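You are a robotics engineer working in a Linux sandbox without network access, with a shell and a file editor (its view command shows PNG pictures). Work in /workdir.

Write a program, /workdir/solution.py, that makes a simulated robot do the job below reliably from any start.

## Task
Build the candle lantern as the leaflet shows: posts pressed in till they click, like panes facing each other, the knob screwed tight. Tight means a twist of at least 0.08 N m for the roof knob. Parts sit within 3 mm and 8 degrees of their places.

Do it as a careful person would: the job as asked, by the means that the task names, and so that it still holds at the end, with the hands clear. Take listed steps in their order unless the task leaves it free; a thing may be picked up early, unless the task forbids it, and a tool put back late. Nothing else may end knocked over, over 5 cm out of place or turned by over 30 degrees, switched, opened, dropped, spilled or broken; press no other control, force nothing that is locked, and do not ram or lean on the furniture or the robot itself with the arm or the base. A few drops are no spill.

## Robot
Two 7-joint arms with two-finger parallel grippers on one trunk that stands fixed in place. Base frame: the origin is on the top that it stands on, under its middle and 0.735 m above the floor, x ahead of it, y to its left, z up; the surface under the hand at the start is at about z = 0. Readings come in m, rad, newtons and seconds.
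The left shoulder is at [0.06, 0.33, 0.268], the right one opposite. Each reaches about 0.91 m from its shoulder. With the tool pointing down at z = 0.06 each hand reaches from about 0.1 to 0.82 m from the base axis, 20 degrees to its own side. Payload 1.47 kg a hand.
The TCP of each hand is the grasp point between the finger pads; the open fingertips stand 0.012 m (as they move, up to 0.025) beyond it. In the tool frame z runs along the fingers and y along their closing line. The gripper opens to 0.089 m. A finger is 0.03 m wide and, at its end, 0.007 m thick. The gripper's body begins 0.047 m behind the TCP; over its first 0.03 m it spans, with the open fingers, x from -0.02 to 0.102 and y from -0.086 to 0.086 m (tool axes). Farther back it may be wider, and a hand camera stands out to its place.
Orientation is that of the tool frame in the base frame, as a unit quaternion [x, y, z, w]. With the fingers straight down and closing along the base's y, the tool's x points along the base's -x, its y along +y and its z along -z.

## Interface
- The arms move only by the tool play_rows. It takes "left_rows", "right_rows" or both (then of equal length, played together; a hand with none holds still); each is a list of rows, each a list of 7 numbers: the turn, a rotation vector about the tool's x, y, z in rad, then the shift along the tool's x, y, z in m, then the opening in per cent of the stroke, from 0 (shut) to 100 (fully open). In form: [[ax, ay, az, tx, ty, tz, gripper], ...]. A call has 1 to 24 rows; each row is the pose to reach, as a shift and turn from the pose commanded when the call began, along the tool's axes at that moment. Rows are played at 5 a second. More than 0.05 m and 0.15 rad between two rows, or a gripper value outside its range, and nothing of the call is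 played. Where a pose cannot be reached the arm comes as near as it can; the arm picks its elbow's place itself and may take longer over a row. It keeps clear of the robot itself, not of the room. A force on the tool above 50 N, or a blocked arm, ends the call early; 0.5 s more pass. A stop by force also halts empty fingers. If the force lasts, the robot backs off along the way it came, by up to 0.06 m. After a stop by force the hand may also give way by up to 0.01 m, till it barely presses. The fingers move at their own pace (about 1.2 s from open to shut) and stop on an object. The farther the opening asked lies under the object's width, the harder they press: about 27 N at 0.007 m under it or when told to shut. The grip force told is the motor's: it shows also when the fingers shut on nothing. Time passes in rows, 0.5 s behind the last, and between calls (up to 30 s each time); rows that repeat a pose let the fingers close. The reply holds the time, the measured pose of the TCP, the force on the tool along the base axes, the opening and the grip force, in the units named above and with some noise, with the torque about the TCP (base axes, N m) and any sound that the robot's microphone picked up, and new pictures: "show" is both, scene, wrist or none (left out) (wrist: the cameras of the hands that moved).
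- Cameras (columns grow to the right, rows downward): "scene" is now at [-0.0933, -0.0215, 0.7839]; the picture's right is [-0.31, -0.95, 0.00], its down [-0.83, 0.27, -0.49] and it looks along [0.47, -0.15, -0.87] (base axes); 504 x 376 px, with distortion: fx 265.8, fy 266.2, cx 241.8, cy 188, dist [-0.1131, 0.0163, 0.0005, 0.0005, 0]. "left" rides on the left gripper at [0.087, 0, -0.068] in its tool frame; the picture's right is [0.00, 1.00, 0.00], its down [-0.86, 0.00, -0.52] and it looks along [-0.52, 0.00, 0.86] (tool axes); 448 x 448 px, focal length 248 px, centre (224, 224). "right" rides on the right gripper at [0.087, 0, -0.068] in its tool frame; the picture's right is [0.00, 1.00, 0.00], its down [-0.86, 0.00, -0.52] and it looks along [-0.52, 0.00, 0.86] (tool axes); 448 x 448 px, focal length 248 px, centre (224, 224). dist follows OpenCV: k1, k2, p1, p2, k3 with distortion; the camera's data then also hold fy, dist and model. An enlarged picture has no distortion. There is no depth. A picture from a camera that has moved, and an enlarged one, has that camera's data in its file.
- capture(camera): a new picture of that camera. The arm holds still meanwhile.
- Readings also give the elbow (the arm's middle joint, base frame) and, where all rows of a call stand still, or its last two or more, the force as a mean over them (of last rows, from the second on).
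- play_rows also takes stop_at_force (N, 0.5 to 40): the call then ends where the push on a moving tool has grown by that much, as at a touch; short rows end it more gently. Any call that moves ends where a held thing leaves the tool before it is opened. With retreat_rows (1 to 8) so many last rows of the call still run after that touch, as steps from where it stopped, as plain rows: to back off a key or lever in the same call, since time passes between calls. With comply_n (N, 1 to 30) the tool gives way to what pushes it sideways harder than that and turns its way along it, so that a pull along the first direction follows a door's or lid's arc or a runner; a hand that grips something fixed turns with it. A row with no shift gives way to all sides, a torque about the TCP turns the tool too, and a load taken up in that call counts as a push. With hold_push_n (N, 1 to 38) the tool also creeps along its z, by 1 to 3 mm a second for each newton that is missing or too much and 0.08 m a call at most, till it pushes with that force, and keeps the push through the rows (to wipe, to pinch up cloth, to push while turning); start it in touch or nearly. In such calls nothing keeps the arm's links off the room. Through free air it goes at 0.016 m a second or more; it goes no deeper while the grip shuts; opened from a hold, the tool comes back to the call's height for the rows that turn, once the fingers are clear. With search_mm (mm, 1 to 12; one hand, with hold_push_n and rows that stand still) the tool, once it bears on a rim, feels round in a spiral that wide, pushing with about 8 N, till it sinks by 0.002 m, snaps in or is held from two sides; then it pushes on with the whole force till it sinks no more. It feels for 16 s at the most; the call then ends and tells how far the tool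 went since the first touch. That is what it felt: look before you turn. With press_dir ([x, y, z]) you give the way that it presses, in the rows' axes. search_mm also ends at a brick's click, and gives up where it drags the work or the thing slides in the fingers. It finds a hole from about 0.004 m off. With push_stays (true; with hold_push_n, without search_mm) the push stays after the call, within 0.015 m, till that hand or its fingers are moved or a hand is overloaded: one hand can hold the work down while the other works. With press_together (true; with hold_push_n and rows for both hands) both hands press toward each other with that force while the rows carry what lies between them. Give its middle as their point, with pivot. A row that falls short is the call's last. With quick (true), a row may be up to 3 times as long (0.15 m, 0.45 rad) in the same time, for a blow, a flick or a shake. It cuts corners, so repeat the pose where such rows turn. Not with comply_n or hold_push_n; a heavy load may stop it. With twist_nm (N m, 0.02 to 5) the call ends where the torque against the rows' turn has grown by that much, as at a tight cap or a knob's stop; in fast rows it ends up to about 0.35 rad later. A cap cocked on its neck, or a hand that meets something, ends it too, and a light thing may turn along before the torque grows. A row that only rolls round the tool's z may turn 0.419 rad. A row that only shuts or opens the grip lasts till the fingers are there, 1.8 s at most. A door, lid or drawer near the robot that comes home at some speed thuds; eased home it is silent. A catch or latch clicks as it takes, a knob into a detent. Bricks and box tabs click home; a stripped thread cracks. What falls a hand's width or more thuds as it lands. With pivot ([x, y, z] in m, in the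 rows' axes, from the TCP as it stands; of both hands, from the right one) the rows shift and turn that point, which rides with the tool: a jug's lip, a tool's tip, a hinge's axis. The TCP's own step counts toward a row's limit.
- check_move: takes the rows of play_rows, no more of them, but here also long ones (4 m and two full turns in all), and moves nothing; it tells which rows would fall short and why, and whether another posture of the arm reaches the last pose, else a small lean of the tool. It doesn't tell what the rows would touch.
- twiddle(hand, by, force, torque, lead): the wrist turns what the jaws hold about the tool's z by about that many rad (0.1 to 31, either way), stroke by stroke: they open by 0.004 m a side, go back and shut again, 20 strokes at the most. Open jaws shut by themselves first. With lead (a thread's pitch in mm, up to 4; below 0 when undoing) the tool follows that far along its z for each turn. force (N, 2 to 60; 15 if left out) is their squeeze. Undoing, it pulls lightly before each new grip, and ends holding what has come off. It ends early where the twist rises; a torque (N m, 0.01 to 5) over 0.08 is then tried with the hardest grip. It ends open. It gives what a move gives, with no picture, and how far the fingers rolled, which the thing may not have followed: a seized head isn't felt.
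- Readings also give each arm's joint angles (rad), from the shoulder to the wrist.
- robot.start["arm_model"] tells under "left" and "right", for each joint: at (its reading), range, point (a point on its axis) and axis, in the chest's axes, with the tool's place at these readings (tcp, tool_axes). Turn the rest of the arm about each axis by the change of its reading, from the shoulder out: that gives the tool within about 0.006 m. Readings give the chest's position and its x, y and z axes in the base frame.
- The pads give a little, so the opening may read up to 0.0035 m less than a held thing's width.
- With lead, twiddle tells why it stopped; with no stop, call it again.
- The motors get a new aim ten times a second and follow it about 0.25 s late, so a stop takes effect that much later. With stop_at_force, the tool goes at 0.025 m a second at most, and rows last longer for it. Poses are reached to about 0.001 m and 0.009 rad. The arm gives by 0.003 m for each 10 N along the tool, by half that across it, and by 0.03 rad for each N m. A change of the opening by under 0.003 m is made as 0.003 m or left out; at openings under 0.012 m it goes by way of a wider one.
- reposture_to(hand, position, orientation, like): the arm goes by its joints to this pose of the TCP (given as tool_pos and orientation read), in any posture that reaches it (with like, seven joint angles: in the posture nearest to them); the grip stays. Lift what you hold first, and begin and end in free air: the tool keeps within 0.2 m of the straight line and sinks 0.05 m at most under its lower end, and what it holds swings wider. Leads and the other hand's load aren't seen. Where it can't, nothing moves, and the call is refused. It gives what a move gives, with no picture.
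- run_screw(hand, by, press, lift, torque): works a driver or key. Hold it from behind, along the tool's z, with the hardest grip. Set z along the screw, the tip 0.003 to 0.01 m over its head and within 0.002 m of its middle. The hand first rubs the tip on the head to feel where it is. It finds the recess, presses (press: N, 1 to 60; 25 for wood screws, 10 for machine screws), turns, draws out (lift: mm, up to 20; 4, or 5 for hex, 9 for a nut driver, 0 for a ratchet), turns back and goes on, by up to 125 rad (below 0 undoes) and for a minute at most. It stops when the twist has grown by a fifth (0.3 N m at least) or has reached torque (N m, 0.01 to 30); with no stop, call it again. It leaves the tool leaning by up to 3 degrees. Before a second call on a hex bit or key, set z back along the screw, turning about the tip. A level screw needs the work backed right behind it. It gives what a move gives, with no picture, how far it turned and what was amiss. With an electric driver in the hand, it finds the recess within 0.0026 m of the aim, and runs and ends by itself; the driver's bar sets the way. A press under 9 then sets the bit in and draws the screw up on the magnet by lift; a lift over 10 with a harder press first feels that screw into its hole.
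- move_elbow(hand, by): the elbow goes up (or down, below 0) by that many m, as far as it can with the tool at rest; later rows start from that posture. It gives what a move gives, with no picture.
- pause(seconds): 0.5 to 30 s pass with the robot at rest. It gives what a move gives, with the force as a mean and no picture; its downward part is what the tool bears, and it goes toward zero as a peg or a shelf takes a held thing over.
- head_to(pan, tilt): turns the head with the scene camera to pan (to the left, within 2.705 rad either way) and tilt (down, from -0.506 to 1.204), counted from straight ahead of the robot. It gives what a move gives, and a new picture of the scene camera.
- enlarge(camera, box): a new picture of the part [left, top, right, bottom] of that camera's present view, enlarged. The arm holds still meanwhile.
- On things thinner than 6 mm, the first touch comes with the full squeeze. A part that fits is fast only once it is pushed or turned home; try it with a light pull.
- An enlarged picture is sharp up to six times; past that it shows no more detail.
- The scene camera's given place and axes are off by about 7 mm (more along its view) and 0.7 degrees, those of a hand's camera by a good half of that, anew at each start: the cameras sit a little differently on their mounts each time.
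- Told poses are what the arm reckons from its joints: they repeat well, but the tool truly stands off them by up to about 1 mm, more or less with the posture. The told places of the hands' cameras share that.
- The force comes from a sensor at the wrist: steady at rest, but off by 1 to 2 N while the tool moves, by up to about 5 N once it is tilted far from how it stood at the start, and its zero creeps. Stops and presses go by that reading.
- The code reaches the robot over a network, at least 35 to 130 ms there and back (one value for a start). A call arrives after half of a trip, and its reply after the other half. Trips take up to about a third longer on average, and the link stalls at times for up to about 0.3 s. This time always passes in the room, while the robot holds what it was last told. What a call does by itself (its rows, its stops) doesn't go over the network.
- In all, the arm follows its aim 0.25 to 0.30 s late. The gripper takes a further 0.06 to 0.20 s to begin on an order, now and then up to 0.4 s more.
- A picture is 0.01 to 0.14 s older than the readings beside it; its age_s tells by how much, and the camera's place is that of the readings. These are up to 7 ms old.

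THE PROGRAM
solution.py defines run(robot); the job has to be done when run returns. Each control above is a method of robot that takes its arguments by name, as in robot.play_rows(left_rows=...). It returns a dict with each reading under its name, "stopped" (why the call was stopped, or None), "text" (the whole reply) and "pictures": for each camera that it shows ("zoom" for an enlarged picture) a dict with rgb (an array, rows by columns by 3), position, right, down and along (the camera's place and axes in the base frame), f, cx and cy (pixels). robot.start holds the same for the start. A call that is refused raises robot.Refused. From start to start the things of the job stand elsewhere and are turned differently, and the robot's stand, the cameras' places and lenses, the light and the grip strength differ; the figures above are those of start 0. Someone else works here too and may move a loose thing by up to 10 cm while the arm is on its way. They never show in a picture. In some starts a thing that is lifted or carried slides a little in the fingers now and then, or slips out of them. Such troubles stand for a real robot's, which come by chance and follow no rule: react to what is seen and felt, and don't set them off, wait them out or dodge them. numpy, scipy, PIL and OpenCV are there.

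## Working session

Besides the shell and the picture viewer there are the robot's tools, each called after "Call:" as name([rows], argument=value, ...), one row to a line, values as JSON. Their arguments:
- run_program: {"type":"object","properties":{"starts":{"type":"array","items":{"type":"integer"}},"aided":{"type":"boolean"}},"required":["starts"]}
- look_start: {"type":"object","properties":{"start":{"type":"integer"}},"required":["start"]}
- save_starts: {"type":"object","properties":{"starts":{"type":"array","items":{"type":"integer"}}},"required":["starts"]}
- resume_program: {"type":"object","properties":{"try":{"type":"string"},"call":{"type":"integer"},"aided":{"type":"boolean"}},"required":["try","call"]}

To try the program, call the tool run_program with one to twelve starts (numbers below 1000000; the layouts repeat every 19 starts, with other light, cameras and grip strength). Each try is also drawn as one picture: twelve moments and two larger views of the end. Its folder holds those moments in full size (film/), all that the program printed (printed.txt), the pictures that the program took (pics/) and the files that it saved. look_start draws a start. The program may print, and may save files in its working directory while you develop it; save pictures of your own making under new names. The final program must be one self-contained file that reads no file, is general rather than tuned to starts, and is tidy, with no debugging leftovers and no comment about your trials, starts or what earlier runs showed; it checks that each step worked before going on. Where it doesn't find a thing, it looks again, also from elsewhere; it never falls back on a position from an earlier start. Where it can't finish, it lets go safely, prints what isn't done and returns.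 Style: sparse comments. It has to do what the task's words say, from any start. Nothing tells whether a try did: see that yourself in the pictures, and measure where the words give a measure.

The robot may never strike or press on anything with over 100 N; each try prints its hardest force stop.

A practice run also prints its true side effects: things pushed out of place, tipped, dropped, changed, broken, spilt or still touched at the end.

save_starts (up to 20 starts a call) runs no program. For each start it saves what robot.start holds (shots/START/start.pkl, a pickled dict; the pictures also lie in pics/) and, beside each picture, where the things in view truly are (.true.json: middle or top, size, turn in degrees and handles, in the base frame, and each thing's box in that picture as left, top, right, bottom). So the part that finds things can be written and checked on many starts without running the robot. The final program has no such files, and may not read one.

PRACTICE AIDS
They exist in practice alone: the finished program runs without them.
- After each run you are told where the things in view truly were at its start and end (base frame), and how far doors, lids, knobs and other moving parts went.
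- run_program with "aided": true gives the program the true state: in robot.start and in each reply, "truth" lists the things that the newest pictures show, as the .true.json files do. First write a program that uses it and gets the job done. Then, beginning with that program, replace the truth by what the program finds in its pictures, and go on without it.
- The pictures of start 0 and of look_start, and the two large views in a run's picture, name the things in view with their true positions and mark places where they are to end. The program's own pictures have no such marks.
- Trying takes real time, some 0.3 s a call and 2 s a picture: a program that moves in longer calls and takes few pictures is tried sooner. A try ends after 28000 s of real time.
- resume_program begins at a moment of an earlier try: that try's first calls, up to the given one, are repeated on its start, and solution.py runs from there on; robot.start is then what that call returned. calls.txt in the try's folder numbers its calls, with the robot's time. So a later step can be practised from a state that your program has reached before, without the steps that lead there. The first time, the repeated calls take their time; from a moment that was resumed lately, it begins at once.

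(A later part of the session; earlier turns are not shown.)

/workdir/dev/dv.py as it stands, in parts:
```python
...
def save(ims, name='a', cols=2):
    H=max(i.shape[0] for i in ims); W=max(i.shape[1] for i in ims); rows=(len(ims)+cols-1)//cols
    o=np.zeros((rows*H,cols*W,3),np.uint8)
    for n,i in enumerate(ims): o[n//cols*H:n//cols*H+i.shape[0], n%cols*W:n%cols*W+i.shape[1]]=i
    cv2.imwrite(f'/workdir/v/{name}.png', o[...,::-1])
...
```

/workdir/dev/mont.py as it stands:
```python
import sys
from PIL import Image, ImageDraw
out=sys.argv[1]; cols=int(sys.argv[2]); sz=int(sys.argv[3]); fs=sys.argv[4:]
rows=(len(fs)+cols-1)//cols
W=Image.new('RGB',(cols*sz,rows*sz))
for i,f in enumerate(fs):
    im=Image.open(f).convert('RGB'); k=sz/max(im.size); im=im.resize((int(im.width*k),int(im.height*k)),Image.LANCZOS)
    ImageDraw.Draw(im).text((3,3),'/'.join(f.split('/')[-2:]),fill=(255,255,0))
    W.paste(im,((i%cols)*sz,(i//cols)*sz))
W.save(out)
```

Call:
run_program(starts=[201,202,204,209,210,211,212,213], aided=true)

```text
start 201: the program ran to its end; ended at 2680 s after 1947 calls; force stops 0; side effects: none; picture: runs/029_start201/film.png
truly, at the start (base frame, m): red candle middle [0.335, -0.05, 0.018], turned 0.0 degrees; orange lantern pane middle [0.62, -0.092, 0.059], turned 0.0 degrees; orange lantern pane middle [0.735, 0.038, 0.059], turned 0.0 degrees; white lantern pane middle [0.735, -0.092, 0.059], turned 0.0 degrees; white lantern pane middle [0.62, 0.038, 0.059], turned 0.0 degrees; lantern roof middle [0.2, -0.08, 0.035], turned 0.0 degrees; lantern post middle [0.16, 0.055, 0.071], turned 0.0 degrees; lantern post middle [0.22, 0.055, 0.071], turned 0.0 degrees; lantern post middle [0.28, 0.055, 0.071], turned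 0.0 degrees; lantern post middle [0.34, 0.055, 0.071], turned 0.0 degrees; roof knob middle [0.439, 0.207, 0.014], turned -161.0 degrees; lantern base middle [0.46, -0.03, 0.022], turned 0.0 degrees; green work board middle [0.46, -0.02, 0.014], turned 0.0 degrees; lantern leaflet middle [0.83, 0.255, 0.133], turned 3.0 degrees
truly, at the end (base frame, m): red candle middle [0.484, -0.114, 0.042], turned -10.0 degrees; orange lantern pane middle [0.432, -0.15, 0.011], turned -98.0 degrees; orange lantern pane middle [0.459, -0.019, 0.051], turned 0.0 degrees; white lantern pane middle [0.735, -0.092, 0.058], turned 0.0 degrees; white lantern pane middle [0.623, 0.037, 0.058], turned 0.0 degrees; lantern roof middle [0.2, -0.08, 0.035], turned 0.0 degrees; lantern post middle [0.541, -0.095, 0.082], turned 65.0 degrees; lantern post middle [0.465, -0.059, 0.083], turned 64.0 degrees; lantern post middle [0.429, -0.135, 0.081], turned -26.0 degrees; lantern post middle [0.504, -0.171, 0.08], turned -26.0 degrees; roof knob middle [0.439, 0.207, 0.014], turned -161.0 degrees
candle:2; orange pane:7 FAILED; orange pane:5 FAILED; white pane:3 FAILED; white pane:3 FAILED; roof:3 FAILED; Stopped: gave up.
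Stopped: the orange pane does not go in.
Not done: orange pane, orange pane, white pane, white pane, roof, knob.

start 202: the program ran to its end; ended at 1284 s after 652 calls; force stops 0; side effects: none; picture: runs/029_start202/film.png
truly, at the start (base frame, m): red candle middle [0.335, -0.05, 0.018], turned 0.0 degrees; orange lantern pane middle [0.62, -0.092, 0.059], turned 0.0 degrees; orange lantern pane middle [0.735, 0.038, 0.059], turned 0.0 degrees; white lantern pane middle [0.735, -0.092, 0.059], turned 0.0 degrees; white lantern pane middle [0.62, 0.038, 0.059], turned 0.0 degrees; lantern roof middle [0.2, -0.08, 0.035], turned 0.0 degrees; lantern post middle [0.16, 0.055, 0.071], turned 0.0 degrees; lantern post middle [0.22, 0.055, 0.071], turned 0.0 degrees; lantern post middle [0.28, 0.055, 0.071], turned 0.0 degrees; lantern post middle [0.34, 0.055, 0.071], turned 0.0 degrees; roof knob middle [0.139, 0.106, 0.025], turned -52.0 degrees; lantern base middle [0.46, -0.03, 0.022], turned 0.0 degrees; green work board middle [0.46, -0.02, 0.014], turned 0.0 degrees; lantern leaflet middle [0.775, 0.25, 0.133], turned -1.0 degrees
truly, at the end (base frame, m): red candle middle [0.46, -0.03, 0.038], turned -15.0 degrees; orange lantern pane middle [0.46, 0.013, 0.079], turned 0.0 degrees; orange lantern pane middle [0.46, -0.072, 0.079], turned 0.0 degrees; white lantern pane middle [0.502, -0.03, 0.079], turned 90.0 degrees; white lantern pane middle [0.419, -0.03, 0.079], turned 90.0 degrees; lantern roof middle [0.46, -0.03, 0.155], turned 1.0 degrees; lantern post middle [0.418, -0.072, 0.077], turned -90.0 degrees; lantern post middle [0.502, 0.012, 0.077], turned 0.0 degrees; lantern post middle [0.418, 0.012, 0.077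], turned 0.0 degrees; lantern post middle [0.502, -0.072, 0.077], turned 0.0 degrees; roof knob middle [0.46, -0.03, 0.187], turned -158.0 degrees
candle:2; orange pane:2; white pane:2; The lantern is built.

start 204: the program ran to its end; ended at 1851 s after 880 calls; force stops 0; side effects: none; picture: runs/029_start204/film.png
truly, at the start (base frame, m): red candle middle [0.335, -0.05, 0.018], turned 0.0 degrees; orange lantern pane middle [0.62, -0.092, 0.059], turned 0.0 degrees; orange lantern pane middle [0.735, 0.038, 0.059], turned 0.0 degrees; white lantern pane middle [0.735, -0.092, 0.059], turned 0.0 degrees; white lantern pane middle [0.62, 0.038, 0.059], turned 0.0 degrees; lantern roof middle [0.2, -0.08, 0.035], turned 0.0 degrees; lantern post middle [0.16, 0.055, 0.071], turned 0.0 degrees; lantern post middle [0.22, 0.055, 0.071], turned 0.0 degrees; lantern post middle [0.28, 0.055, 0.071], turned 0.0 degrees; lantern post middle [0.34, 0.055, 0.071], turned 0.0 degrees; roof knob middle [0.331, 0.214, 0.016], turned -116.0 degrees; lantern base middle [0.46, -0.03, 0.022], turned 0.0 degrees; green work board middle [0.46, -0.02, 0.014], turned 0.0 degrees; lantern leaflet middle [0.738, 0.264, 0.133], turned 0.0 degrees
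truly, at the end (base frame, m): red candle middle [0.34, -0.051, 0.018], turned -175.0 degrees; orange lantern pane middle [0.46, -0.073, 0.079], turned 0.0 degrees; white lantern pane middle [0.418, -0.03, 0.079], turned 90.0 degrees; lantern roof middle [0.46, -0.03, 0.155], turned 1.0 degrees; lantern post middle [0.418, 0.012, 0.077], turned 0.0 degrees; lantern post middle [0.502, -0.072, 0.077], turned 90.0 degrees; lantern post middle [0.418, -0.072, 0.077], turned 0.0 degrees; roof knob middle [0.46, -0.03, 0.187], turned 26.0 degrees
candle:4 FAILED; post:2; white pane:2; white pane:2; roof:2; knob:3; Not done: candle.

start 209: the program ran to its end; ended at 1674 s after 790 calls; force stops 0; side effects: none; picture: runs/029_start209/film.png
truly, at the start (base frame, m): red candle middle [0.385, -0.05, 0.018], turned 0.0 degrees; orange lantern pane middle [0.67, -0.092, 0.059], turned 0.0 degrees; orange lantern pane middle [0.785, 0.038, 0.059], turned 0.0 degrees; white lantern pane middle [0.785, -0.092, 0.059], turned 0.0 degrees; white lantern pane middle [0.67, 0.038, 0.059], turned 0.0 degrees; lantern roof middle [0.25, -0.08, 0.035], turned 0.0 degrees; lantern post middle [0.21, 0.055, 0.071], turned 0.0 degrees; lantern post middle [0.27, 0.055, 0.071], turned 0.0 degrees; lantern post middle [0.33, 0.055, 0.071], turned 0.0 degrees; lantern post middle [0.39, 0.055, 0.071], turned 0.0 degrees; roof knob middle [0.375, -0.13, 0.025], turned 0.0 degrees; lantern base middle [0.51, -0.03, 0.022], turned 0.0 degrees; green work board middle [0.51, -0.02, 0.014], turned 0.0 degrees; lantern leaflet middle [0.82, 0.263, 0.133], turned 5.0 degrees
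truly, at the end (base frame, m): red candle middle [0.51, -0.029, 0.038], turned 14.0 degrees; orange lantern pane middle [0.551, -0.03, 0.079], turned -90.0 degrees; orange lantern pane middle [0.467, -0.03, 0.079], turned 90.0 degrees; white lantern pane middle [0.509, -0.072, 0.079], turned -1.0 degrees; white lantern pane middle [0.509, 0.011, 0.079], turned 180.0 degrees; lantern roof middle [0.51, -0.03, 0.155], turned 1.0 degrees; lantern post middle [0.468, 0.012, 0.077], turned 0.0 degrees; lantern post middle [0.468, -0.072, 0.077], turned 0.0 degrees; lantern post middle [0.552, 0.012, 0.077], turned 90.0 degrees; lantern post middle [0.552, -0.072, 0.077], turned 0.0 degrees; roof knob middle [0.51, -0.03, 0.187], turned 14.0 degrees
candle:2; post:2; orange pane:2; orange pane:3; white pane:2; The lantern is built.

start 210: the program ran to its end; ended at 1491 s after 766 calls; force stops 0; side effects: none; picture: runs/029_start210/film.png
truly, at the start (base frame, m): red candle middle [0.207, 0.115, 0.018], turned -81.0 degrees; orange lantern pane middle [0.62, -0.092, 0.059], turned 0.0 degrees; orange lantern pane middle [0.735, 0.038, 0.059], turned 0.0 degrees; white lantern pane middle [0.735, -0.092, 0.059], turned 0.0 degrees; white lantern pane middle [0.62, 0.038, 0.059], turned 0.0 degrees; lantern roof middle [0.2, -0.08, 0.035], turned 0.0 degrees; lantern post middle [0.16, 0.055, 0.071], turned 0.0 degrees; lantern post middle [0.22, 0.055, 0.071], turned 0.0 degrees; lantern post middle [0.28, 0.055, 0.071], turned 0.0 degrees; lantern post middle [0.34, 0.055, 0.071], turned 0.0 degrees; roof knob middle [0.359, 0.186, 0.016], turned -4.0 degrees; lantern base middle [0.46, -0.03, 0.022], turned 0.0 degrees; green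 work board middle [0.46, -0.02, 0.014], turned 0.0 degrees
truly, at the end (base frame, m): orange lantern pane middle [0.418, -0.03, 0.079], turned -90.0 degrees; white lantern pane middle [0.46, -0.072, 0.079], turned 0.0 degrees; lantern roof middle [0.461, -0.031, 0.155], turned 1.0 degrees; lantern post middle [0.418, -0.072, 0.077], turned -90.0 degrees; lantern post middle [0.502, -0.072, 0.077], turned -90.0 degrees; lantern post middle [0.502, 0.012, 0.077], turned 0.0 degrees; lantern post middle [0.418, 0.012, 0.077], turned 0.0 degrees; roof knob middle [0.461, -0.031, 0.187], turned -22.0 degrees
orange pane:2; white pane:4; roof:2; knob:3; The lantern is built.

start 211: the program ran to its end; ended at 1422 s after 761 calls; force stops 0; side effects: none; picture: runs/029_start211/film.png
truly, at the start (base frame, m): red candle middle [0.414, 0.107, 0.018], turned 86.0 degrees; orange lantern pane middle [0.62, -0.092, 0.059], turned 0.0 degrees; orange lantern pane middle [0.735, 0.038, 0.059], turned 0.0 degrees; white lantern pane middle [0.735, -0.092, 0.059], turned 0.0 degrees; white lantern pane middle [0.62, 0.038, 0.059], turned 0.0 degrees; lantern roof middle [0.2, -0.08, 0.035], turned 0.0 degrees; lantern post middle [0.16, 0.055, 0.071], turned 0.0 degrees; lantern post middle [0.22, 0.055, 0.071], turned 0.0 degrees; lantern post middle [0.28, 0.055, 0.071], turned 0.0 degrees; lantern post middle [0.34, 0.055, 0.071], turned 0.0 degrees; roof knob middle [0.368, 0.222, 0.016], turned -75.0 degrees; lantern base middle [0.46, -0.03, 0.022], turned 0.0 degrees; green work board middle [0.46, -0.02, 0.014], turned 0.0 degrees; lantern leaflet middle [0.807, 0.269, 0.133], turned 3.0 degrees
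truly, at the end (base frame, m): red candle middle [0.459, -0.03, 0.038], turned 68.0 degrees; orange lantern pane middle [0.459, 0.011, 0.079], turned -180.0 degrees; orange lantern pane middle [0.459, -0.072, 0.079], turned -180.0 degrees; white lantern pane middle [0.417, -0.031, 0.079], turned 90.0 degrees; white lantern pane middle [0.501, -0.03, 0.079], turned -90.0 degrees; lantern roof middle [0.459, -0.03, 0.155], turned 1.0 degrees; lantern post middle [0.502, -0.072, 0.077], turned 0.0 degrees; lantern post middle [0.418, -0.073, 0.077], turned 0.0 degrees; lantern post middle [0.417, 0.011, 0.077], turned 0.0 degrees; lantern post middle [0.501, 0.012, 0.077], turned 0.0 degrees; roof knob middle [0.459, -0.03, 0.187], turned -99.0 degrees
orange pane:2; orange pane:3; roof:2; The lantern is built.

start 212: the program ran to its end; ended at 1938 s after 1023 calls; force stops 0; side effects: none; picture: runs/029_start212/film.png
truly, at the start (base frame, m): red candle middle [0.229, 0.196, 0.009], turned -53.0 degrees; orange lantern pane middle [0.62, -0.092, 0.059], turned 0.0 degrees; orange lantern pane middle [0.735, 0.038, 0.059], turned 0.0 degrees; white lantern pane middle [0.735, -0.092, 0.059], turned 0.0 degrees; white lantern pane middle [0.62, 0.038, 0.059], turned 0.0 degrees; lantern roof middle [0.2, -0.08, 0.035], turned 0.0 degrees; lantern post middle [0.16, 0.055, 0.071], turned 0.0 degrees; lantern post middle [0.22, 0.055, 0.071], turned 0.0 degrees; lantern post middle [0.28, 0.055, 0.071], turned 0.0 degrees; lantern post middle [0.34, 0.055, 0.071], turned 0.0 degrees; roof knob middle [0.325, -0.13, 0.025], turned 0.0 degrees; lantern base middle [0.46, -0.03, 0.022], turned 0.0 degrees; green work board middle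 [0.46, -0.02, 0.014], turned 0.0 degrees; lantern leaflet middle [0.818, 0.253, 0.133], turned 1.0 degrees
truly, at the end (base frame, m): orange lantern pane middle [0.459, -0.072, 0.079], turned 0.0 degrees; white lantern pane middle [0.418, -0.031, 0.079], turned 90.0 degrees; lantern roof middle [0.46, -0.031, 0.155], turned 1.0 degrees; lantern post middle [0.418, -0.073, 0.077], turned 180.0 degrees; lantern post middle [0.502, -0.073, 0.077], turned -91.0 degrees; lantern post middle [0.418, 0.011, 0.077], turned -1.0 degrees; roof knob middle [0.46, -0.031, 0.187], turned 18.0 degrees
post:3; white pane:3; white pane:3; roof:2; knob:3; The lantern is built.

start 213: the program ran to its end; ended at 1611 s after 808 calls; force stops 0; side effects: none; picture: runs/029_start213/film.png
truly, at the start (base frame, m): red candle middle [0.179, 0.125, 0.018], turned 57.0 degrees; orange lantern pane middle [0.62, -0.092, 0.059], turned 0.0 degrees; orange lantern pane middle [0.735, 0.038, 0.059], turned 0.0 degrees; white lantern pane middle [0.735, -0.092, 0.059], turned 0.0 degrees; white lantern pane middle [0.62, 0.038, 0.059], turned 0.0 degrees; lantern roof middle [0.2, -0.08, 0.035], turned 0.0 degrees; lantern post middle [0.16, 0.055, 0.071], turned 0.0 degrees; lantern post middle [0.22, 0.055, 0.071], turned 0.0 degrees; lantern post middle [0.28, 0.055, 0.071], turned 0.0 degrees; lantern post middle [0.34, 0.055, 0.071], turned 0.0 degrees; roof knob middle [0.325, -0.13, 0.025], turned 0.0 degrees; lantern base middle [0.46, -0.03, 0.022], turned 0.0 degrees; green work board middle [0.46, -0.02, 0.014], turned 0.0 degrees
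truly, at the end (base frame, m): orange lantern pane middle [0.46, -0.072, 0.079], turned 0.0 degrees; white lantern pane middle [0.419, -0.031, 0.079], turned 90.0 degrees; lantern roof middle [0.46, -0.03, 0.155], turned 1.0 degrees; lantern post middle [0.418, -0.072, 0.077], turned -90.0 degrees; lantern post middle [0.418, 0.012, 0.077], turned 0.0 degrees; lantern post middle [0.502, -0.072, 0.077], turned 0.0 degrees; roof knob middle [0.46, -0.03, 0.187], turned 65.0 degrees
orange pane:2; white pane:2; white pane:2; roof:3; knob:3; The lantern is built.
```

```bash
cd /workdir && cp dev/final_026.py solution.py; W=1100 dev/lg2.sh 029_start201 029_start204 029_start209 029_start210 029_start211 029_start212 029_start213; grep -c slid runs/029*/log.txt
```

```text
=== 029_start201
orange pane | k023 [0.62 -0.092 0.059] tilt 2 e [-0.2 -0.1 -0.5] tilt 2 | L fit | !DROP [ 0.54 -0.09 0.28] | k027 [0.438 -0.094 0.045] tilt 89 e [0. 0.3 -0.2] tilt 90 | L stage | k032 [0.438 -0.094 0.045] tilt 90 e [-0.5 -0.1 -0.] tilt 90 | R stage | k032 [0.476 -0.187 0.011] tilt 90 e [37.8 -92.5 -34.5] tilt 90 | !the right hand fell short of [ 0.46 -0.19 0.13] | k037 lost [0.431 -0.15 0.011] tilt 90 e [-0.7 -0. 0.4] tilt 90 | !was not found | k037 lost [0.431 -0.15 0.011] tilt 90 e [-0.7 -0. 0.4] tilt 90 | !was not found | ...
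orange pane | k039 [0.735 0.038 0.059] tilt 2 e [0. -0.2 -0.5] tilt 2 | L fit | !is not where it was | k044 [0.547 0.041 0.011] tilt 89 e [-0.1 0.3 -0.1] tilt 90 | R stage | k047 [0.547 0.042 0.011] tilt 89 e [-0. -0.3 0.] tilt 90 | L stage | !does not go in | !does not go in | ...
white pane | !does not go in | !does not go in | ...
white pane | !does not go in | !does not go in | ...
roof | !does not go in | !does not go in | ...
=== 029_start204
candle | k001 [0.335 -0.05 0.018] tilt 0 e [0.5 -0.2 0.4] tilt 0 | L fit | !DROP [ 0.43 -0.04 0.12] | k003 lost [0.489 0.002 0.039] tilt 3 e [149.2 52.8 21.3] tilt 180 | !was not found | k004 lost [0.422 -0.048 0.038] tilt 1 e [81.5 3.1 19.6] tilt 180 | !was not found | ...
=== 029_start209
orange pane | k028 [0.785 0.038 0.059] tilt 2 e [-0.2 0.2 -0.3] tilt 2 | L fit | !slipped out | k030 [0.786 0.039 0.059] tilt 2 e [-0.1 0.8 -0.4] tilt 2 | L fit | !DROP [0.79 0.04 0.12] | k032 [0.786 0.038 0.059] tilt 4 e [-0.4 0.6 0.6] tilt 4 | L fit
=== 029_start210
white pane | k031 [0.735 -0.092 0.06] tilt 1 e [-0.1 -0.3 1.4] tilt 2 | R fit | !slipped out | k033 [0.71 -0.043 0.02] tilt 89 e [-0.1 -0.4 -0.3] tilt 90 | R stage | k035 [0.708 -0.042 0.011] tilt 90 e [0.2 -0.4 -0.1] tilt 90 | R stage | !the fingers met something on their way to  | k037 [0.708 -0.042 0.011] tilt 90 e [0.3 0.1 -0.3] tilt 90 | R stage
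=== 029_start211
=== 029_start212
white pane | k033 [0.735 -0.092 0.059] tilt 2 e [-0.1 -0.3 -0.4] tilt 2 | R fit | !slipped out | k035 [0.565 0.013 0.046] tilt 89 e [0.1 1.3 0.] tilt 90 | L fit | !does not go in | k042 [0.552 0.003 0.044] tilt 90 e [0.4 -0.1 0.4] tilt 90 | R stage
white pane | k048 [0.62 0.037 0.059] tilt 3 e [0.1 0.5 0.6] tilt 3 | L fit | !DROP [0.62 0.04 0.27] | k050 [0.606 -0.023 0.011] tilt 90 e [0.2 -0. -0.3] tilt 90 | R stage | !slipped out | k052 [0.601 -0.024 0.011] tilt 90 e [0.4 -0.2 -0.4] tilt 90 | R stage
=== 029_start213
roof | k045 [0.2 -0.08 0.036] tilt 0 e [-0. -0.3 0.7] tilt 0 | R fit | !DROP [ 0.2 -0.07 0.19] | k047 [0.204 -0.073 0.035] tilt 0 e [0.3 -1.1 0.3] tilt 0 | L fit | !is not where it was | k050 [0.186 -0.097 0.035] tilt 0 e [-0.1 -0.9 0.3] tilt 0 | L fit
runs/029_start201/log.txt:9
runs/029_start202/log.txt:0
runs/029_start204/log.txt:0
runs/029_start209/log.txt:0
runs/029_start210/log.txt:3
runs/029_start211/log.txt:3
runs/029_start212/log.txt:0
runs/029_start213/log.txt:0
```

View /workdir/runs/029_start201/film.png

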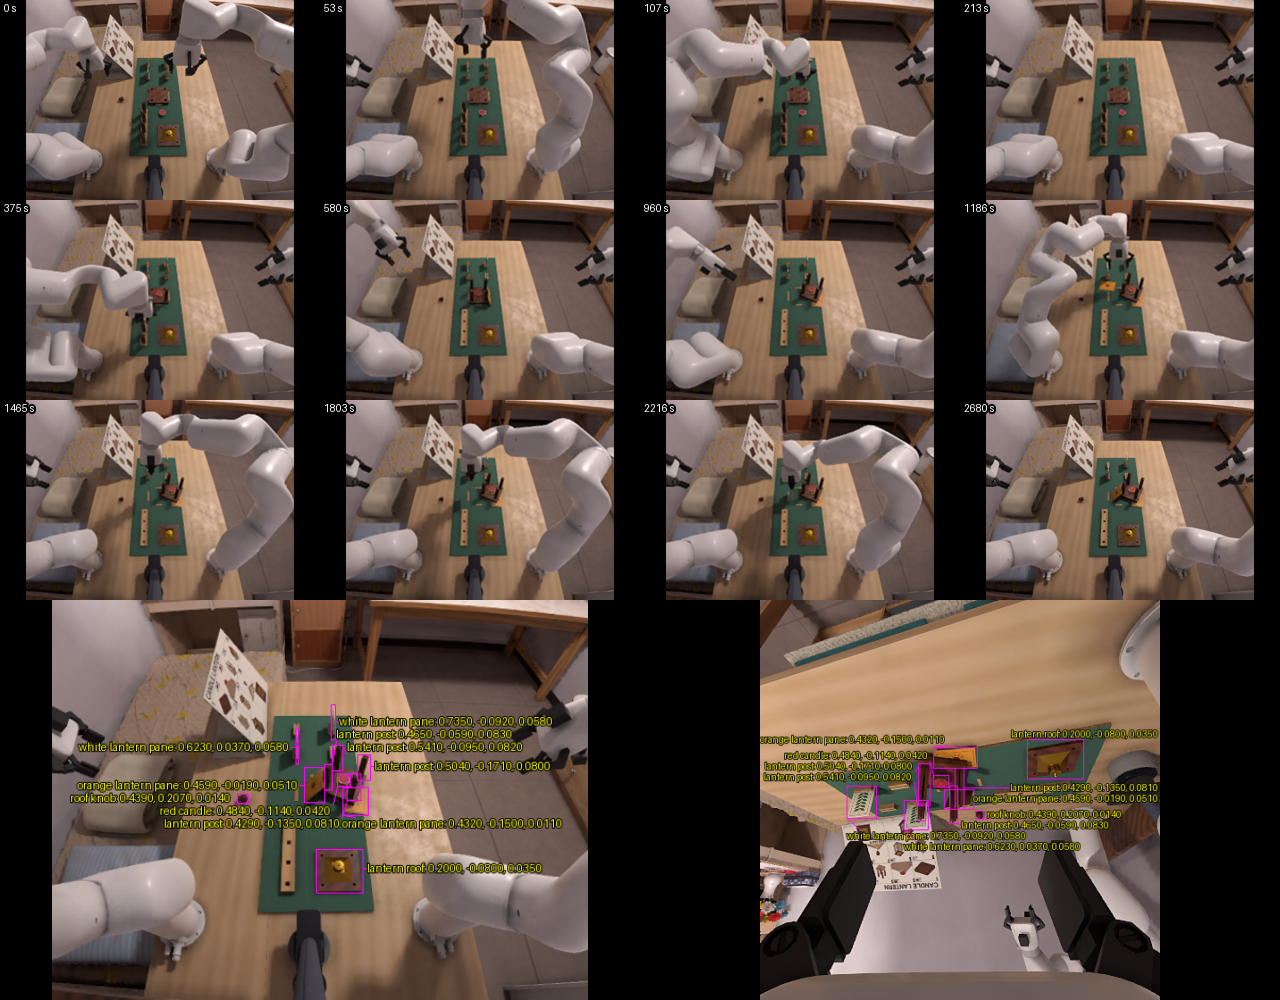

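```bash
cd /workdir && awk '$1>560 && $1<860' runs/029_start201/log.txt | grep -v "find \|hold\|feel" | cut -c1-230; awk '$2>690 && $2<860' runs/029_start201/calls.txt | cut -c1-160 | head -60; python3 dev/mont.py v/a.png 1 900 runs/029_start201/k027*.jpg runs/029_start201/k032*.jpg
```

```text
 605  947    found orange pane p [734.8  39.3   9.6] rv [ 1.8 -0.7  0.1] support 0.45 TRUE off [-0.8 -0.3  0.1] tilt 2
 605  949    found white pane p [619.8  39.8   9.2] rv [ 2.2 -0.2 -0.4] support 0.54 TRUE off [-0.3 -0.1 -0.4] tilt 2
 605  952    found white pane p [735.4 -90.7   9.4] rv [ 2.1 -0.5  0.2] support 0.42 TRUE off [ 0.  -0.5 -0.1] tilt 2
 605  953    found roof p [199.3 -80.1   9.9] rv [ 0.2 -0.2 -0. ] support 0.59 TRUE off [-0.8 -0.2  0.9] tilt 0
 605  957    found knob p [436.2 222.5  16.1] rv [93.4 17.3 -3.1] support 0.47 TRUE off [-0.5  0.3  0.8] tilt 96
 605  960    slant 0.04
 605  960    found orange pane p [486.7 -73.4  33.8] rv [ 84.1 -69.4 -75.5] support 0.28 TRUE off [ -0.3  22.3 -17.8] tilt 90
 605  962    slant -0.08
 605  962    found orange pane p [436.6 -10.8  30.8] rv [92.4  0.8  0.1] support 0.36 TRUE off [ -0.9  33.8 -16.3] tilt 90
 605  964    slant -0.08
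 605  964    found orange pane p [436.6 -10.8  30.7] rv [92.3  0.8  0.1] support 0.36 TRUE off [ -1.   33.8 -16.3] tilt 90
 635  986    slant 0.13
 635  986    found orange pane p [485.2 -68.9  12.7] rv [ 56.8 -56.4 -77.2] support 0.31 TRUE off [ -0.1  25.3 -17.7] tilt 90
 635  986       sketch k025_find_orange_pane
 667 1011    slant 0.00
 667 1011    found orange pane p [388.5 -94.2  44.9] rv [118.1  18.4 118. ] support 0.66 TRUE off [-0.   0.1 -0.2] tilt 90
 667 1011       sketch k026_find_orange_pane
 682 1024    slant -0.00
 682 1024    found orange pane p [388.5 -94.1  44.8] rv [117.9  18.5 118.2] support 0.51 TRUE off [ 0.   0.3 -0.2] tilt 90
 682 1024       sketch k027_find_orange_pane
 682 1024   LOC orange pane  [ 0.438 -0.094  0.045] tilt 89 TRUE off [ 0.   0.3 -0.2] tilt 90
 682 1024    seat orange pane False off [-22.3 -21.4 -33.8] turned 91.2
 682 1024    plans fit 0.01 [None, None]
 682 1025    plans fit 0.004 [None, None]
 682 1025    plans hand over 0.01 [None]
 682 1025    plans hand over 0.004 [None]
 682 1025    plans hand over 0.01 [None]
 682 1026    plans hand over 0.004 [None]
 682 1026    plans hand over 0.01 [None]
 682 1026    plans hand over 0.004 [None]
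 682 1026    plans hand over 0.01 [None]
 682 1026    plans hand over 0.004 [None]
 682 1026    plans fit 0.01 [None, None]
 682 1026    plans fit 0.004 [None, None]
 682 1026    plans hand over 0.01 [None]
 682 1026    plans hand over 0.004 [None]
 682 1026    plans hand over 0.01 [7.04]
 682 1028    plans slide 0.01 [4.88, 5.15]
 682 1028   plan orange pane left cost 4.88 STAGE slide p [21.7 29.6 43.1] rv [ 11.8 -57.5  94.6] -> table p [ 388.5 -194.1   10.5] rv [69.1 69.6 69.6]
 708 1052    slid [ 0.4  -0.04  1.56  0.17  0.08  0.45] [-1.3   0.5  -0.8  -0.08 -0.22  0.06]
 723 1064       sketch k028_find_orange_pane
 737 1077    slant 0.00
 737 1077    found orange pane p [487.3 -92.6  44.9] rv [-13.4 -89.7  14.8] support 0.69 TRUE off [-0.2  0.5 -0.4] tilt 90
 737 1077       sketch k029_find_orange_pane
 761 1095    slant -0.00
 761 1095    found orange pane p [387.8 -72.5  28.8] rv [90.  52.5 91.5] support 0.68 TRUE off [ -0.7  22.  -15.7] tilt 90
 761 1095       sketch k030_find_orange_pane
 775 1108    slant -0.02
 775 1108    found orange pane p [388. -94.  45.] rv [-14.3  88.9 -13.6] support 0.47 TRUE off [-0.5  0.4  0.2] tilt 90
 775 1108       sketch k031_find_orange_pane
 799 1127    slant -0.01
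 799 1127    found orange pane p [388. -95.  45.] rv [-14.7  89.1 -13.2] support 0.58 TRUE off [-0.5 -0.1 -0. ] tilt 90
 799 1127       sketch k032_find_orange_pane
 799 1127   LOC orange pane  [ 0.438 -0.094  0.045] tilt 90 TRUE off [-0.5 -0.1 -0. ] tilt 90
 799 1127    seat orange pane False off [-22.7 -21.8 -33.6] turned 91.3
 799 1127    plans fit 0.01 [None, None]
 799 1127    plans fit 0.004 [None, None]
 799 1127    plans hand over 0.01 [None]
 799 1128    plans hand over 0.004 [None]
 799 1128    plans hand over 0.01 [None]
 799 1128    plans hand over 0.004 [None]
 799 1128    plans hand over 0.01 [None]
 799 1128    plans hand over 0.004 [None]
 799 1128    plans hand over 0.01 [None]
 799 1128    plans hand over 0.004 [None]
 799 1129    plans fit 0.01 [None, None]
 799 1129    plans fit 0.004 [None, None]
 799 1129    plans hand over 0.01 [None]
 799 1129    plans hand over 0.004 [None]
 799 1129    plans hand over 0.01 [7.08]
 799 1130    plans slide 0.01 [6.88, 6.19]
 799 1130   plan orange pane right cost 6.19 STAGE slide p [-18.  -30.2  53.6] rv [-52.1 -52.1 -78.6] -> table p [ 426.3 -187.4   10.5] rv [-69.7  68.6 -68.6]
 837 1162    slid [-0.32  0.08 -0.05  0.18 -0.18  0.07] [ 0.3  -0.4   0.    0.04  0.04  0.04]
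 843 1167   LOC orange pane  [ 0.476 -0.187  0.011] tilt 90 TRUE off [ 37.8 -92.5 -34.5] tilt 90
 843 1167 TROUBLE the right hand fell short of [ 0.46 -0.19  0.13]
357 693.7 s play_rows
358 696.1 s play_rows
359 697.1 s play_rows
360 700.4 s play_rows
361 706.1 s play_rows
362 708.3 s play_rows
363 710.0 s play_rows
364 715.9 s play_rows
365 716.9 s play_rows
366 717.0 s enlarge
367 722.2 s play_rows
368 723.2 s play_rows
369 723.3 s enlarge
370 726.1 s play_rows
371 727.1 s play_rows
372 727.2 s capture
373 731.2 s play_rows
374 732.2 s play_rows
375 732.3 s capture
376 736.2 s play_rows
377 737.2 s play_rows
378 737.3 s capture
379 743.6 s play_rows
380 745.5 s play_rows
381 746.5 s play_rows
382 746.6 s enlarge
383 751.9 s play_rows
384 756.3 s play_rows
385 760.5 s play_rows
386 761.6 s play_rows
387 761.6 s enlarge
388 767.7 s play_rows
389 769.1 s play_rows
390 770.2 s play_rows
391 770.3 s enlarge
392 774.4 s play_rows
393 775.4 s play_rows
394 775.5 s enlarge
395 782.2 s play_rows
396 783.8 s play_rows
397 784.8 s play_rows
398 784.9 s enlarge
399 789.6 s play_rows
400 794.6 s play_rows
401 798.6 s play_rows
402 799.7 s play_rows
403 799.8 s enlarge
404 809.3 s play_rows
405 813.3 s play_rows
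406 815.6 s play_rows
407 817.7 s reposture_to
408 822.7 s play_rows
409 825.1 s play_rows
410 826.1 s play_rows
411 829.2 s play_rows
412 834.8 s play_rows
413 837.1 s play_rows
414 838.5 s play_rows
415 843.4 s play_rows
416 844.6 s play_rows
```

View /workdir/v/a.png

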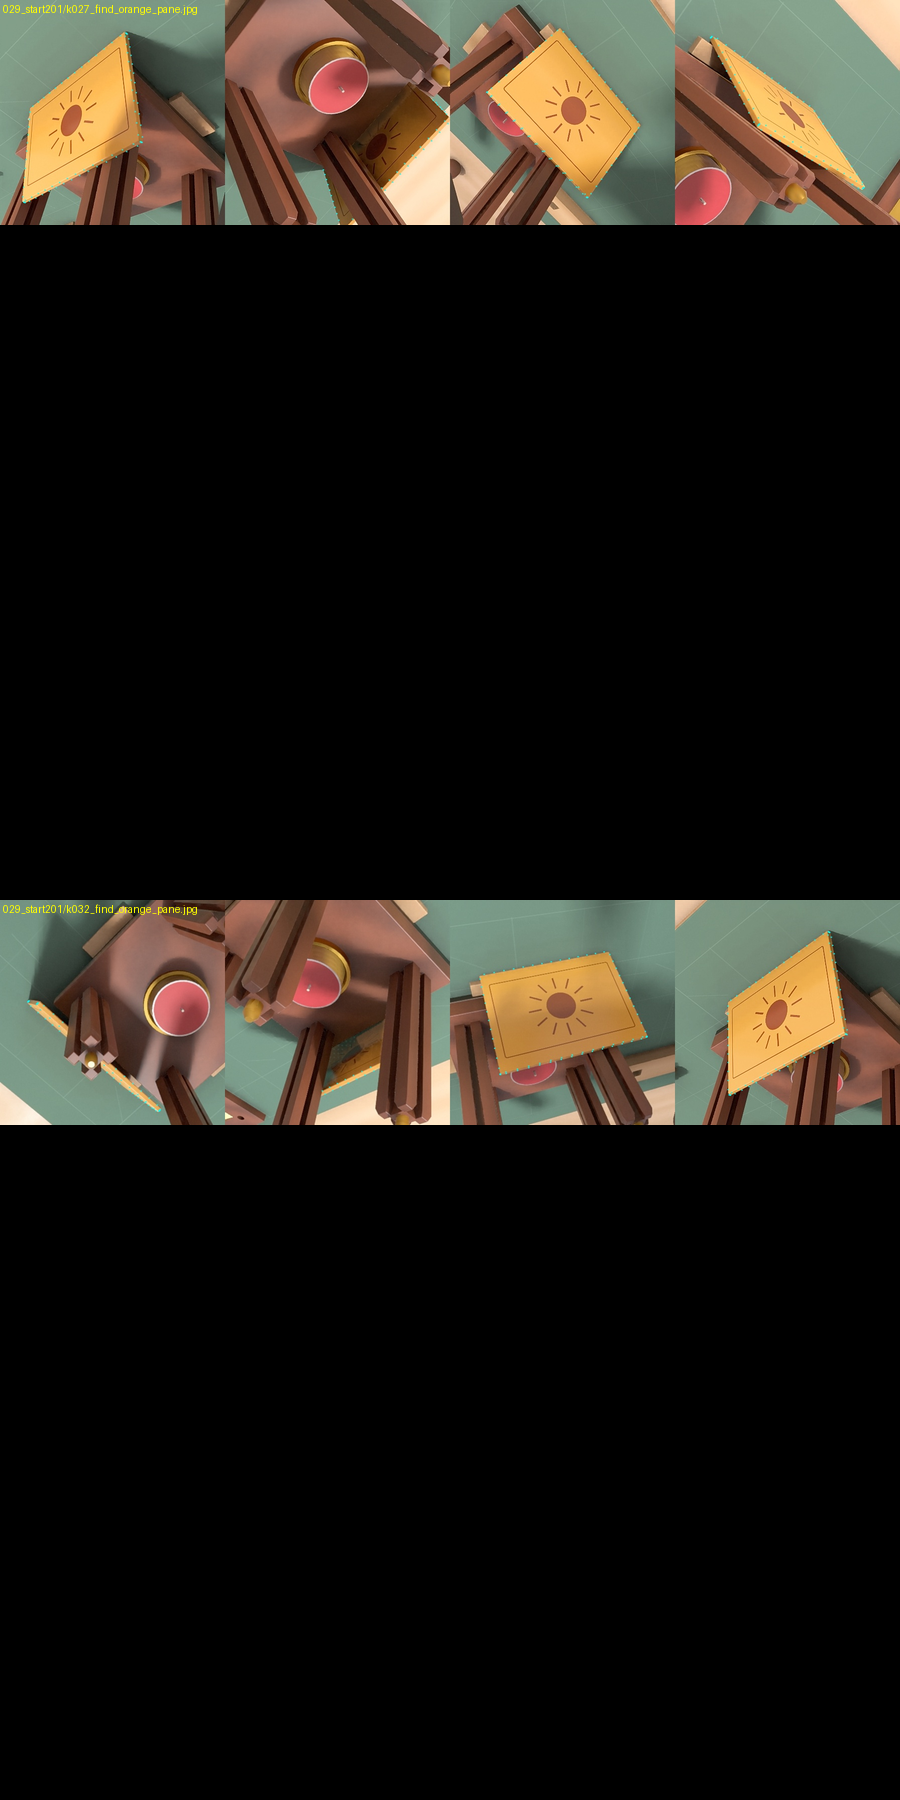

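```bash
cd /workdir && cat dev/mont.py; awk '$1>=843 && $1<1260' runs/029_start201/log.txt | grep -v "find \|hold\|feel\|plans\|slant" | cut -c1-200 | head -70; awk '$2>843 && $2<900' runs/029_start201/calls.txt | tr '\n' ';'; ls runs/029_start201/pics | sed -n 100,135p | tr '\n' ' '; cat dev/res.py
```

```text
import sys
from PIL import Image, ImageDraw
out=sys.argv[1]; cols=int(sys.argv[2]); sz=int(sys.argv[3]); fs=sys.argv[4:]
rows=(len(fs)+cols-1)//cols
W=Image.new('RGB',(cols*sz,rows*sz))
for i,f in enumerate(fs):
    im=Image.open(f).convert('RGB'); k=sz/max(im.size); im=im.resize((int(im.width*k),int(im.height*k)),Image.LANCZOS)
    ImageDraw.Draw(im).text((3,3),'/'.join(f.split('/')[-2:]),fill=(255,255,0))
    W.paste(im,((i%cols)*sz,(i//cols)*sz))
W.save(out)
 843 1167   LOC orange pane  [ 0.476 -0.187  0.011] tilt 90 TRUE off [ 37.8 -92.5 -34.5] tilt 90
 843 1167 TROUBLE the right hand fell short of [ 0.46 -0.19  0.13]
 860 1184    found orange pane p [ 440.1 -162.7   44.3] rv [-103.1    3.1  120.8] support 0.37 TRUE off [-37.7  -0.7  42.4] tilt 90
 860 1184       sketch k033_find_orange_pane
 877 1199       sketch k034_find_orange_pane
 902 1218    found orange pane p [ 406.7 -186.7   15.3] rv [ -9.2  44.1 150.1] support 0.23 TRUE off [-25.1  -9.9  46. ] tilt 90
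 902 1218       sketch k035_find_orange_pane
 915 1229    found orange pane p [ 480.3 -156.9   11.5] rv [ 66.8 -74.4 -76.4] support 0.56 TRUE off [-0.7 -0.   0.4] tilt 90
 915 1229       sketch k036_find_orange_pane
 931 1245       sketch k037_find_orange_pane
 976 1279    found orange pane p [735.5  39.   10. ] rv [ 2.  -1.2  0.2] support 0.46 TRUE off [-0.6 -0.7  0.5] tilt 2
 976 1280    found white pane p [619.8  39.6   9.1] rv [ 2.4 -0.1 -0.5] support 0.55 TRUE off [-0.3 -0.5 -0.4] tilt 2
 976 1281    found white pane p [735.7 -91.    9.4] rv [ 2.3 -0.5  0.5] support 0.40 TRUE off [ 0.3 -0.9 -0.2] tilt 2
 976 1282    found roof p [199.5 -80.2  10. ] rv [ 0.1 -0.1 -0. ] support 0.60 TRUE off [-0.5 -0.3  1. ] tilt 0
 976 1285    found knob p [436.3 222.4  16.1] rv [93.3 16.9 -3.3] support 0.48 TRUE off [-0.5  0.1  0.8] tilt 96
 976 1291   LOC orange pane lost [ 0.431 -0.15   0.011] tilt 90 TRUE off [-0.7 -0.   0.4] tilt 90
 976 1291 TROUBLE the orange pane was not found
1031 1329    found orange pane p [735.4  39.1  10.1] rv [ 2.  -1.3  0.3] support 0.45 TRUE off [-0.7 -0.6  0.6] tilt 2
1031 1331    found white pane p [620.1  39.6   9.3] rv [ 2.4 -0.3 -0.4] support 0.56 TRUE off [-0.2 -0.4 -0.3] tilt 2
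1031 1332    found white pane p [735.3 -90.9   9.4] rv [ 2.3 -0.4  0.3] support 0.42 TRUE off [-0.  -0.9 -0.1] tilt 2
1031 1333    found roof p [199.5 -80.1  10. ] rv [ 0.1 -0.2 -0.1] support 0.60 TRUE off [-0.6 -0.2  1. ] tilt 0
1031 1335    found knob p [436.2 222.4  16.1] rv [93.3 17.2 -3. ] support 0.48 TRUE off [-0.5  0.2  0.8] tilt 96
1031 1342   LOC orange pane lost [ 0.431 -0.15   0.011] tilt 90 TRUE off [-0.7 -0.   0.4] tilt 90
1031 1342 TROUBLE the orange pane was not found
1087 1378    found orange pane p [735.6  38.9  10.1] rv [ 1.9 -1.5  0.3] support 0.46 TRUE off [-0.7 -0.8  0.6] tilt 2
1087 1380    found white pane p [620.   39.8   9.4] rv [ 2.5 -0.5 -0.5] support 0.55 TRUE off [-0.4 -0.4 -0.2] tilt 2
1087 1381    found white pane p [734.1 -90.3  10. ] rv [ 2.5  0.1 -0.3] support 0.40 TRUE off [-0.8 -0.5  0.4] tilt 2
1087 1382    found roof p [199.6 -80.    9.8] rv [ 0.3 -0.3 -0. ] support 0.58 TRUE off [-0.6 -0.2  0.8] tilt 0
1087 1384    found knob p [436.4 222.6  16.1] rv [93.4 16.8 -3.3] support 0.47 TRUE off [-0.5  0.3  0.8] tilt 96
1087 1391    found orange pane p [ 390.3 -153.2   44.8] rv [-42.3  81.2  69.6] support 0.17 TRUE off [-25.7  43.4  38.7] tilt 90
1111 1407       sketch k038_find_orange_pane
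1111 1407   LOC orange pane lost [ 0.406 -0.107  0.05 ] tilt 84 TRUE off [-25.7  43.4  38.7] tilt 90
1111 1407 TROUBLE the orange pane was not found
1111 1407 PART orange pane
1128 1420    found orange pane p [735.1  40.    9.1] rv [ 2.6 -0.  -0.2] support 0.74 TRUE off [ 0.  -0.2 -0.5] tilt 2
1128 1420       sketch k039_find_orange_pane
1128 1420   LOC orange pane  [0.735 0.038 0.059] tilt 2 TRUE off [ 0.  -0.2 -0.5] tilt 2
1128 1420    seat orange pane False off [232.9  67.7 -20.1] turned 89.7
1128 1421   plan orange pane left cost 1.40 final p [-1.8  0.  80.9] rv [179.5  -0.   13.5] -> base p [42.  0. 20.] rv [ -0.  -0. -90.]
1135 1426    confirm orange pane moved 0.4 support 0.73 p [735.1  39.8   9. ] rv [ 2.5 -0.  -0.1]
1135 1426       sketch k040_confirm_orange_pane
1140 1429    at grasp [ 0.63  0.24  0.53 -0.15  0.21 -0.26] [-1.1   0.    0.1   0.02 -0.18  0.04]
1141 1431    gripped 0.0029 23.1 [-0.8   0.1  -0.1   0.1  -0.15  0.04]
1153 1450    in hand None [-0.32 -0.38 -0.04 -0.01 -0.    0.12  0.85  0.94 -1.57] support 0.82 0.82
1153 1450    guide [-0.09  0.1  -0.02 -0.    0.    0.03] support 0.09 p [460.1 -30.2   9.1] rv [-0.   0.   0.1]
1153 1450       sketch k041_hand_orange_pane
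1174 1476    lowered [ 0.26 -0.3   4.11  0.08  0.06 -0.37] [ 0.2   0.5   4.3  -0.03 -0.03  0.  ] 
1175 1477      ease [ 0.    0.    3.2  -0.05 -0.03  0.  ]
1176 1482      ease [ 0.2  -0.2   3.3  -0.03  0.    0.  ]
1177 1483      ease [-0.5  -0.2   2.5   0.01  0.02  0.  ]
1178 1484      ease [-0.5  -0.7   1.5  -0.04 -0.03  0.  ]
1181 1488    confirm orange pane moved 2.2 support 0.16 p [503.9 -30.   29.3] rv [ -0.2   0.1 -90. ]
1181 1488       sketch k042_confirm_orange_pane
1181 1488 TROUBLE the orange pane is not where it was
1196 1500    found orange pane p [539.   -8.2  10.8] rv [  8.6 121.2 124. ] support 0.51 TRUE off [-0.6 -0.2  0.9] tilt 90
1196 1500       sketch k043_find_orange_pane
1226 1521    found orange pane p [538.3  -7.4  10.9] rv [ 10.1 121.8 121.7] support 0.56 TRUE off [-0.1  0.3 -0.1] tilt 90
1226 1521       sketch k044_find_orange_pane
1226 1521   LOC orange pane  [0.547 0.041 0.011] tilt 89 TRUE off [-0.1  0.3 -0.1] tilt 90
1226 1521    seat orange pane False off [ 86.8  29.5 -67.7] turned 90.5
1226 1525   plan orange pane right cost 8.77 STAGE slide p [ 6.4 29.6 78.2] rv [ -73.7 -118.8   94.6] -> table p [553.1  92.2  10.5] rv [   7.8 -123.6 -123.6]
1254 1548    slid [-0.6   0.94 11.09  0.    0.44  0.2 ] [-1.1  -2.9   5.2  -0.13 -0.04 -0.01]
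415 843.4 s play_rows;416 844.6 s play_rows;417 848.7 s reposture_to;418 852.9 s play_rows;419 853.9 s play_rows;420 854.0 s enlarge;421 859.3 s play_rows;422 860.3 s play_rows;423 860.4 s enlarge;424 866.1 s play_rows;425 867.2 s play_rows;426 867.2 s enlarge;427 872.8 s play_rows;428 876.8 s play_rows;429 877.9 s play_rows;430 878.0 s enlarge;431 885.0 s play_rows;432 887.0 s play_rows;433 888.0 s play_rows;434 888.2 s capture;435 893.4 s play_rows;436 895.4 s play_rows;437 896.5 s play_rows;438 896.5 s capture;1247_zoom.png 125_left.json 125_left.png 1279_zoom.json 1279_zoom.png 1280_zoom.json 1280_zoom.png 1281_zoom.json 1281_zoom.png 128_left.json 128_left.png 1313_zoom.json 1313_zoom.png 1314_zoom.json 1314_zoom.png 1315_zoom.json 1315_zoom.png 132_zoom.json 132_zoom.png 1346_zoom.json 1346_zoom.png 1347_zoom.json 1347_zoom.png 1348_zoom.json 1348_zoom.png 135_zoom.json 135_zoom.png 1379_zoom.json 1379_zoom.png 1380_zoom.json 1380_zoom.png 1381_zoom.json 1381_zoom.png 138_zoom.json 138_zoom.png 1412_zoom.json """res.py RUN SKETCH: writes dev/hook_resume.py, which restores the scene as it was at that sketch"""
import sys,base64,zlib
from data import *
run_,k=sys.argv[1:3]; n=int(run_.split('start')[1])
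S=pickle.load(open(f'/workdir/shots/{n}/start.pkl','rb'))
for p in S['pictures'].values(): p['rgb']=np.zeros_like(p['rgb'])
cal={}
for f in sorted(glob.glob(f'/workdir/runs/{run_}/k*.pkl')):
    d=pickle.load(open(f,'rb'))
    for v in d['views']:
        for side,h in zip(('left','right'),d['hands']):
            if norm(toolpose(h,side)[:3,3]-v['tool'][:3,3])<6e-3: cal.setdefault(side,(v['mount'],v['cast'],v['tool'][:3,3]-toolpose(h,side)[:3,3]))
print({k:v[2] for k,v in cal.items()})
st=dict(start=S,cal=cal,first=kload(run_+'/k001')[1]['scene'],scene=kload(run_+'/'+k)[1]['scene'])
open('/workdir/dev/hook_resume.py','w').write('''
import base64,zlib
_S=_pickle.loads(zlib.decompress(base64.b64decode(%r)))
_run=run
class _Proxy:
    def __init__(s,r): s.r=r; s.start=_S['start']
    def __getattr__(s,n): return getattr(s.r,n)
def run(robot):
    def hook(b):
        sc=b.scene; L=[sc.board,sc.leaflet,sc.base,*sc.parts]
        for t,(p,lost,seat) in zip(L,_S['first']): t.pose,t.lost=p,lost
        sc.note_holders()
        for t,(p,lost,seat) in zip(L,_S['scene']):
            t.pose,t.lost=p,lost
            if t in sc.parts: t.seat=seat; t.fastened|=seat is not None
        for h in b.hands:
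            h.reply={**h.reply,**robot.start}; h.mount[:],h.cast[:],h.offset=_S['cal'][h.side]
        b.unseen=[]; b.survey=lambda:None; attempt=b.attempt
        b.attempt=lambda part: attempt(part) if part.seat is None else None
    _B['hook']=hook
    _run(_Proxy(robot))
''' % base64.b64encode(zlib.compress(pickle.dumps(st))))
```

```bash
cd /workdir && ls runs/029_start201/film | head -20; cat > dev/strip.py <<'E'
import sys
from PIL import Image, ImageDraw
out=sys.argv[1]; w=int(sys.argv[2]); ims=[]
for f in sys.argv[3:]:
    im=Image.open(f).convert('RGB'); k=min(w/im.width,0.7); im=im.resize((int(im.width*k),int(im.height*k)),Image.LANCZOS)
    ImageDraw.Draw(im).text((3,3),'/'.join(f.split('/')[-2:]),fill=(255,255,0)); ims.append(im)
W=Image.new('RGB',(max(i.width for i in ims),sum(i.height for i in ims))); y=0
for im in ims: W.paste(im,(0,y)); y+=im.height
W.save(out)
E
python3 dev/strip.py v/a.png 1200 runs/029_start201/k033*.jpg runs/029_start201/k035*.jpg
```

```text
00_0s.png
01_53s.png
02_107s.png
03_213s.png
04_375s.png
05_580s.png
06_960s.png
07_1186s.png
08_1465s.png
09_1803s.png
10_2216s.png
11_2680s.png
```

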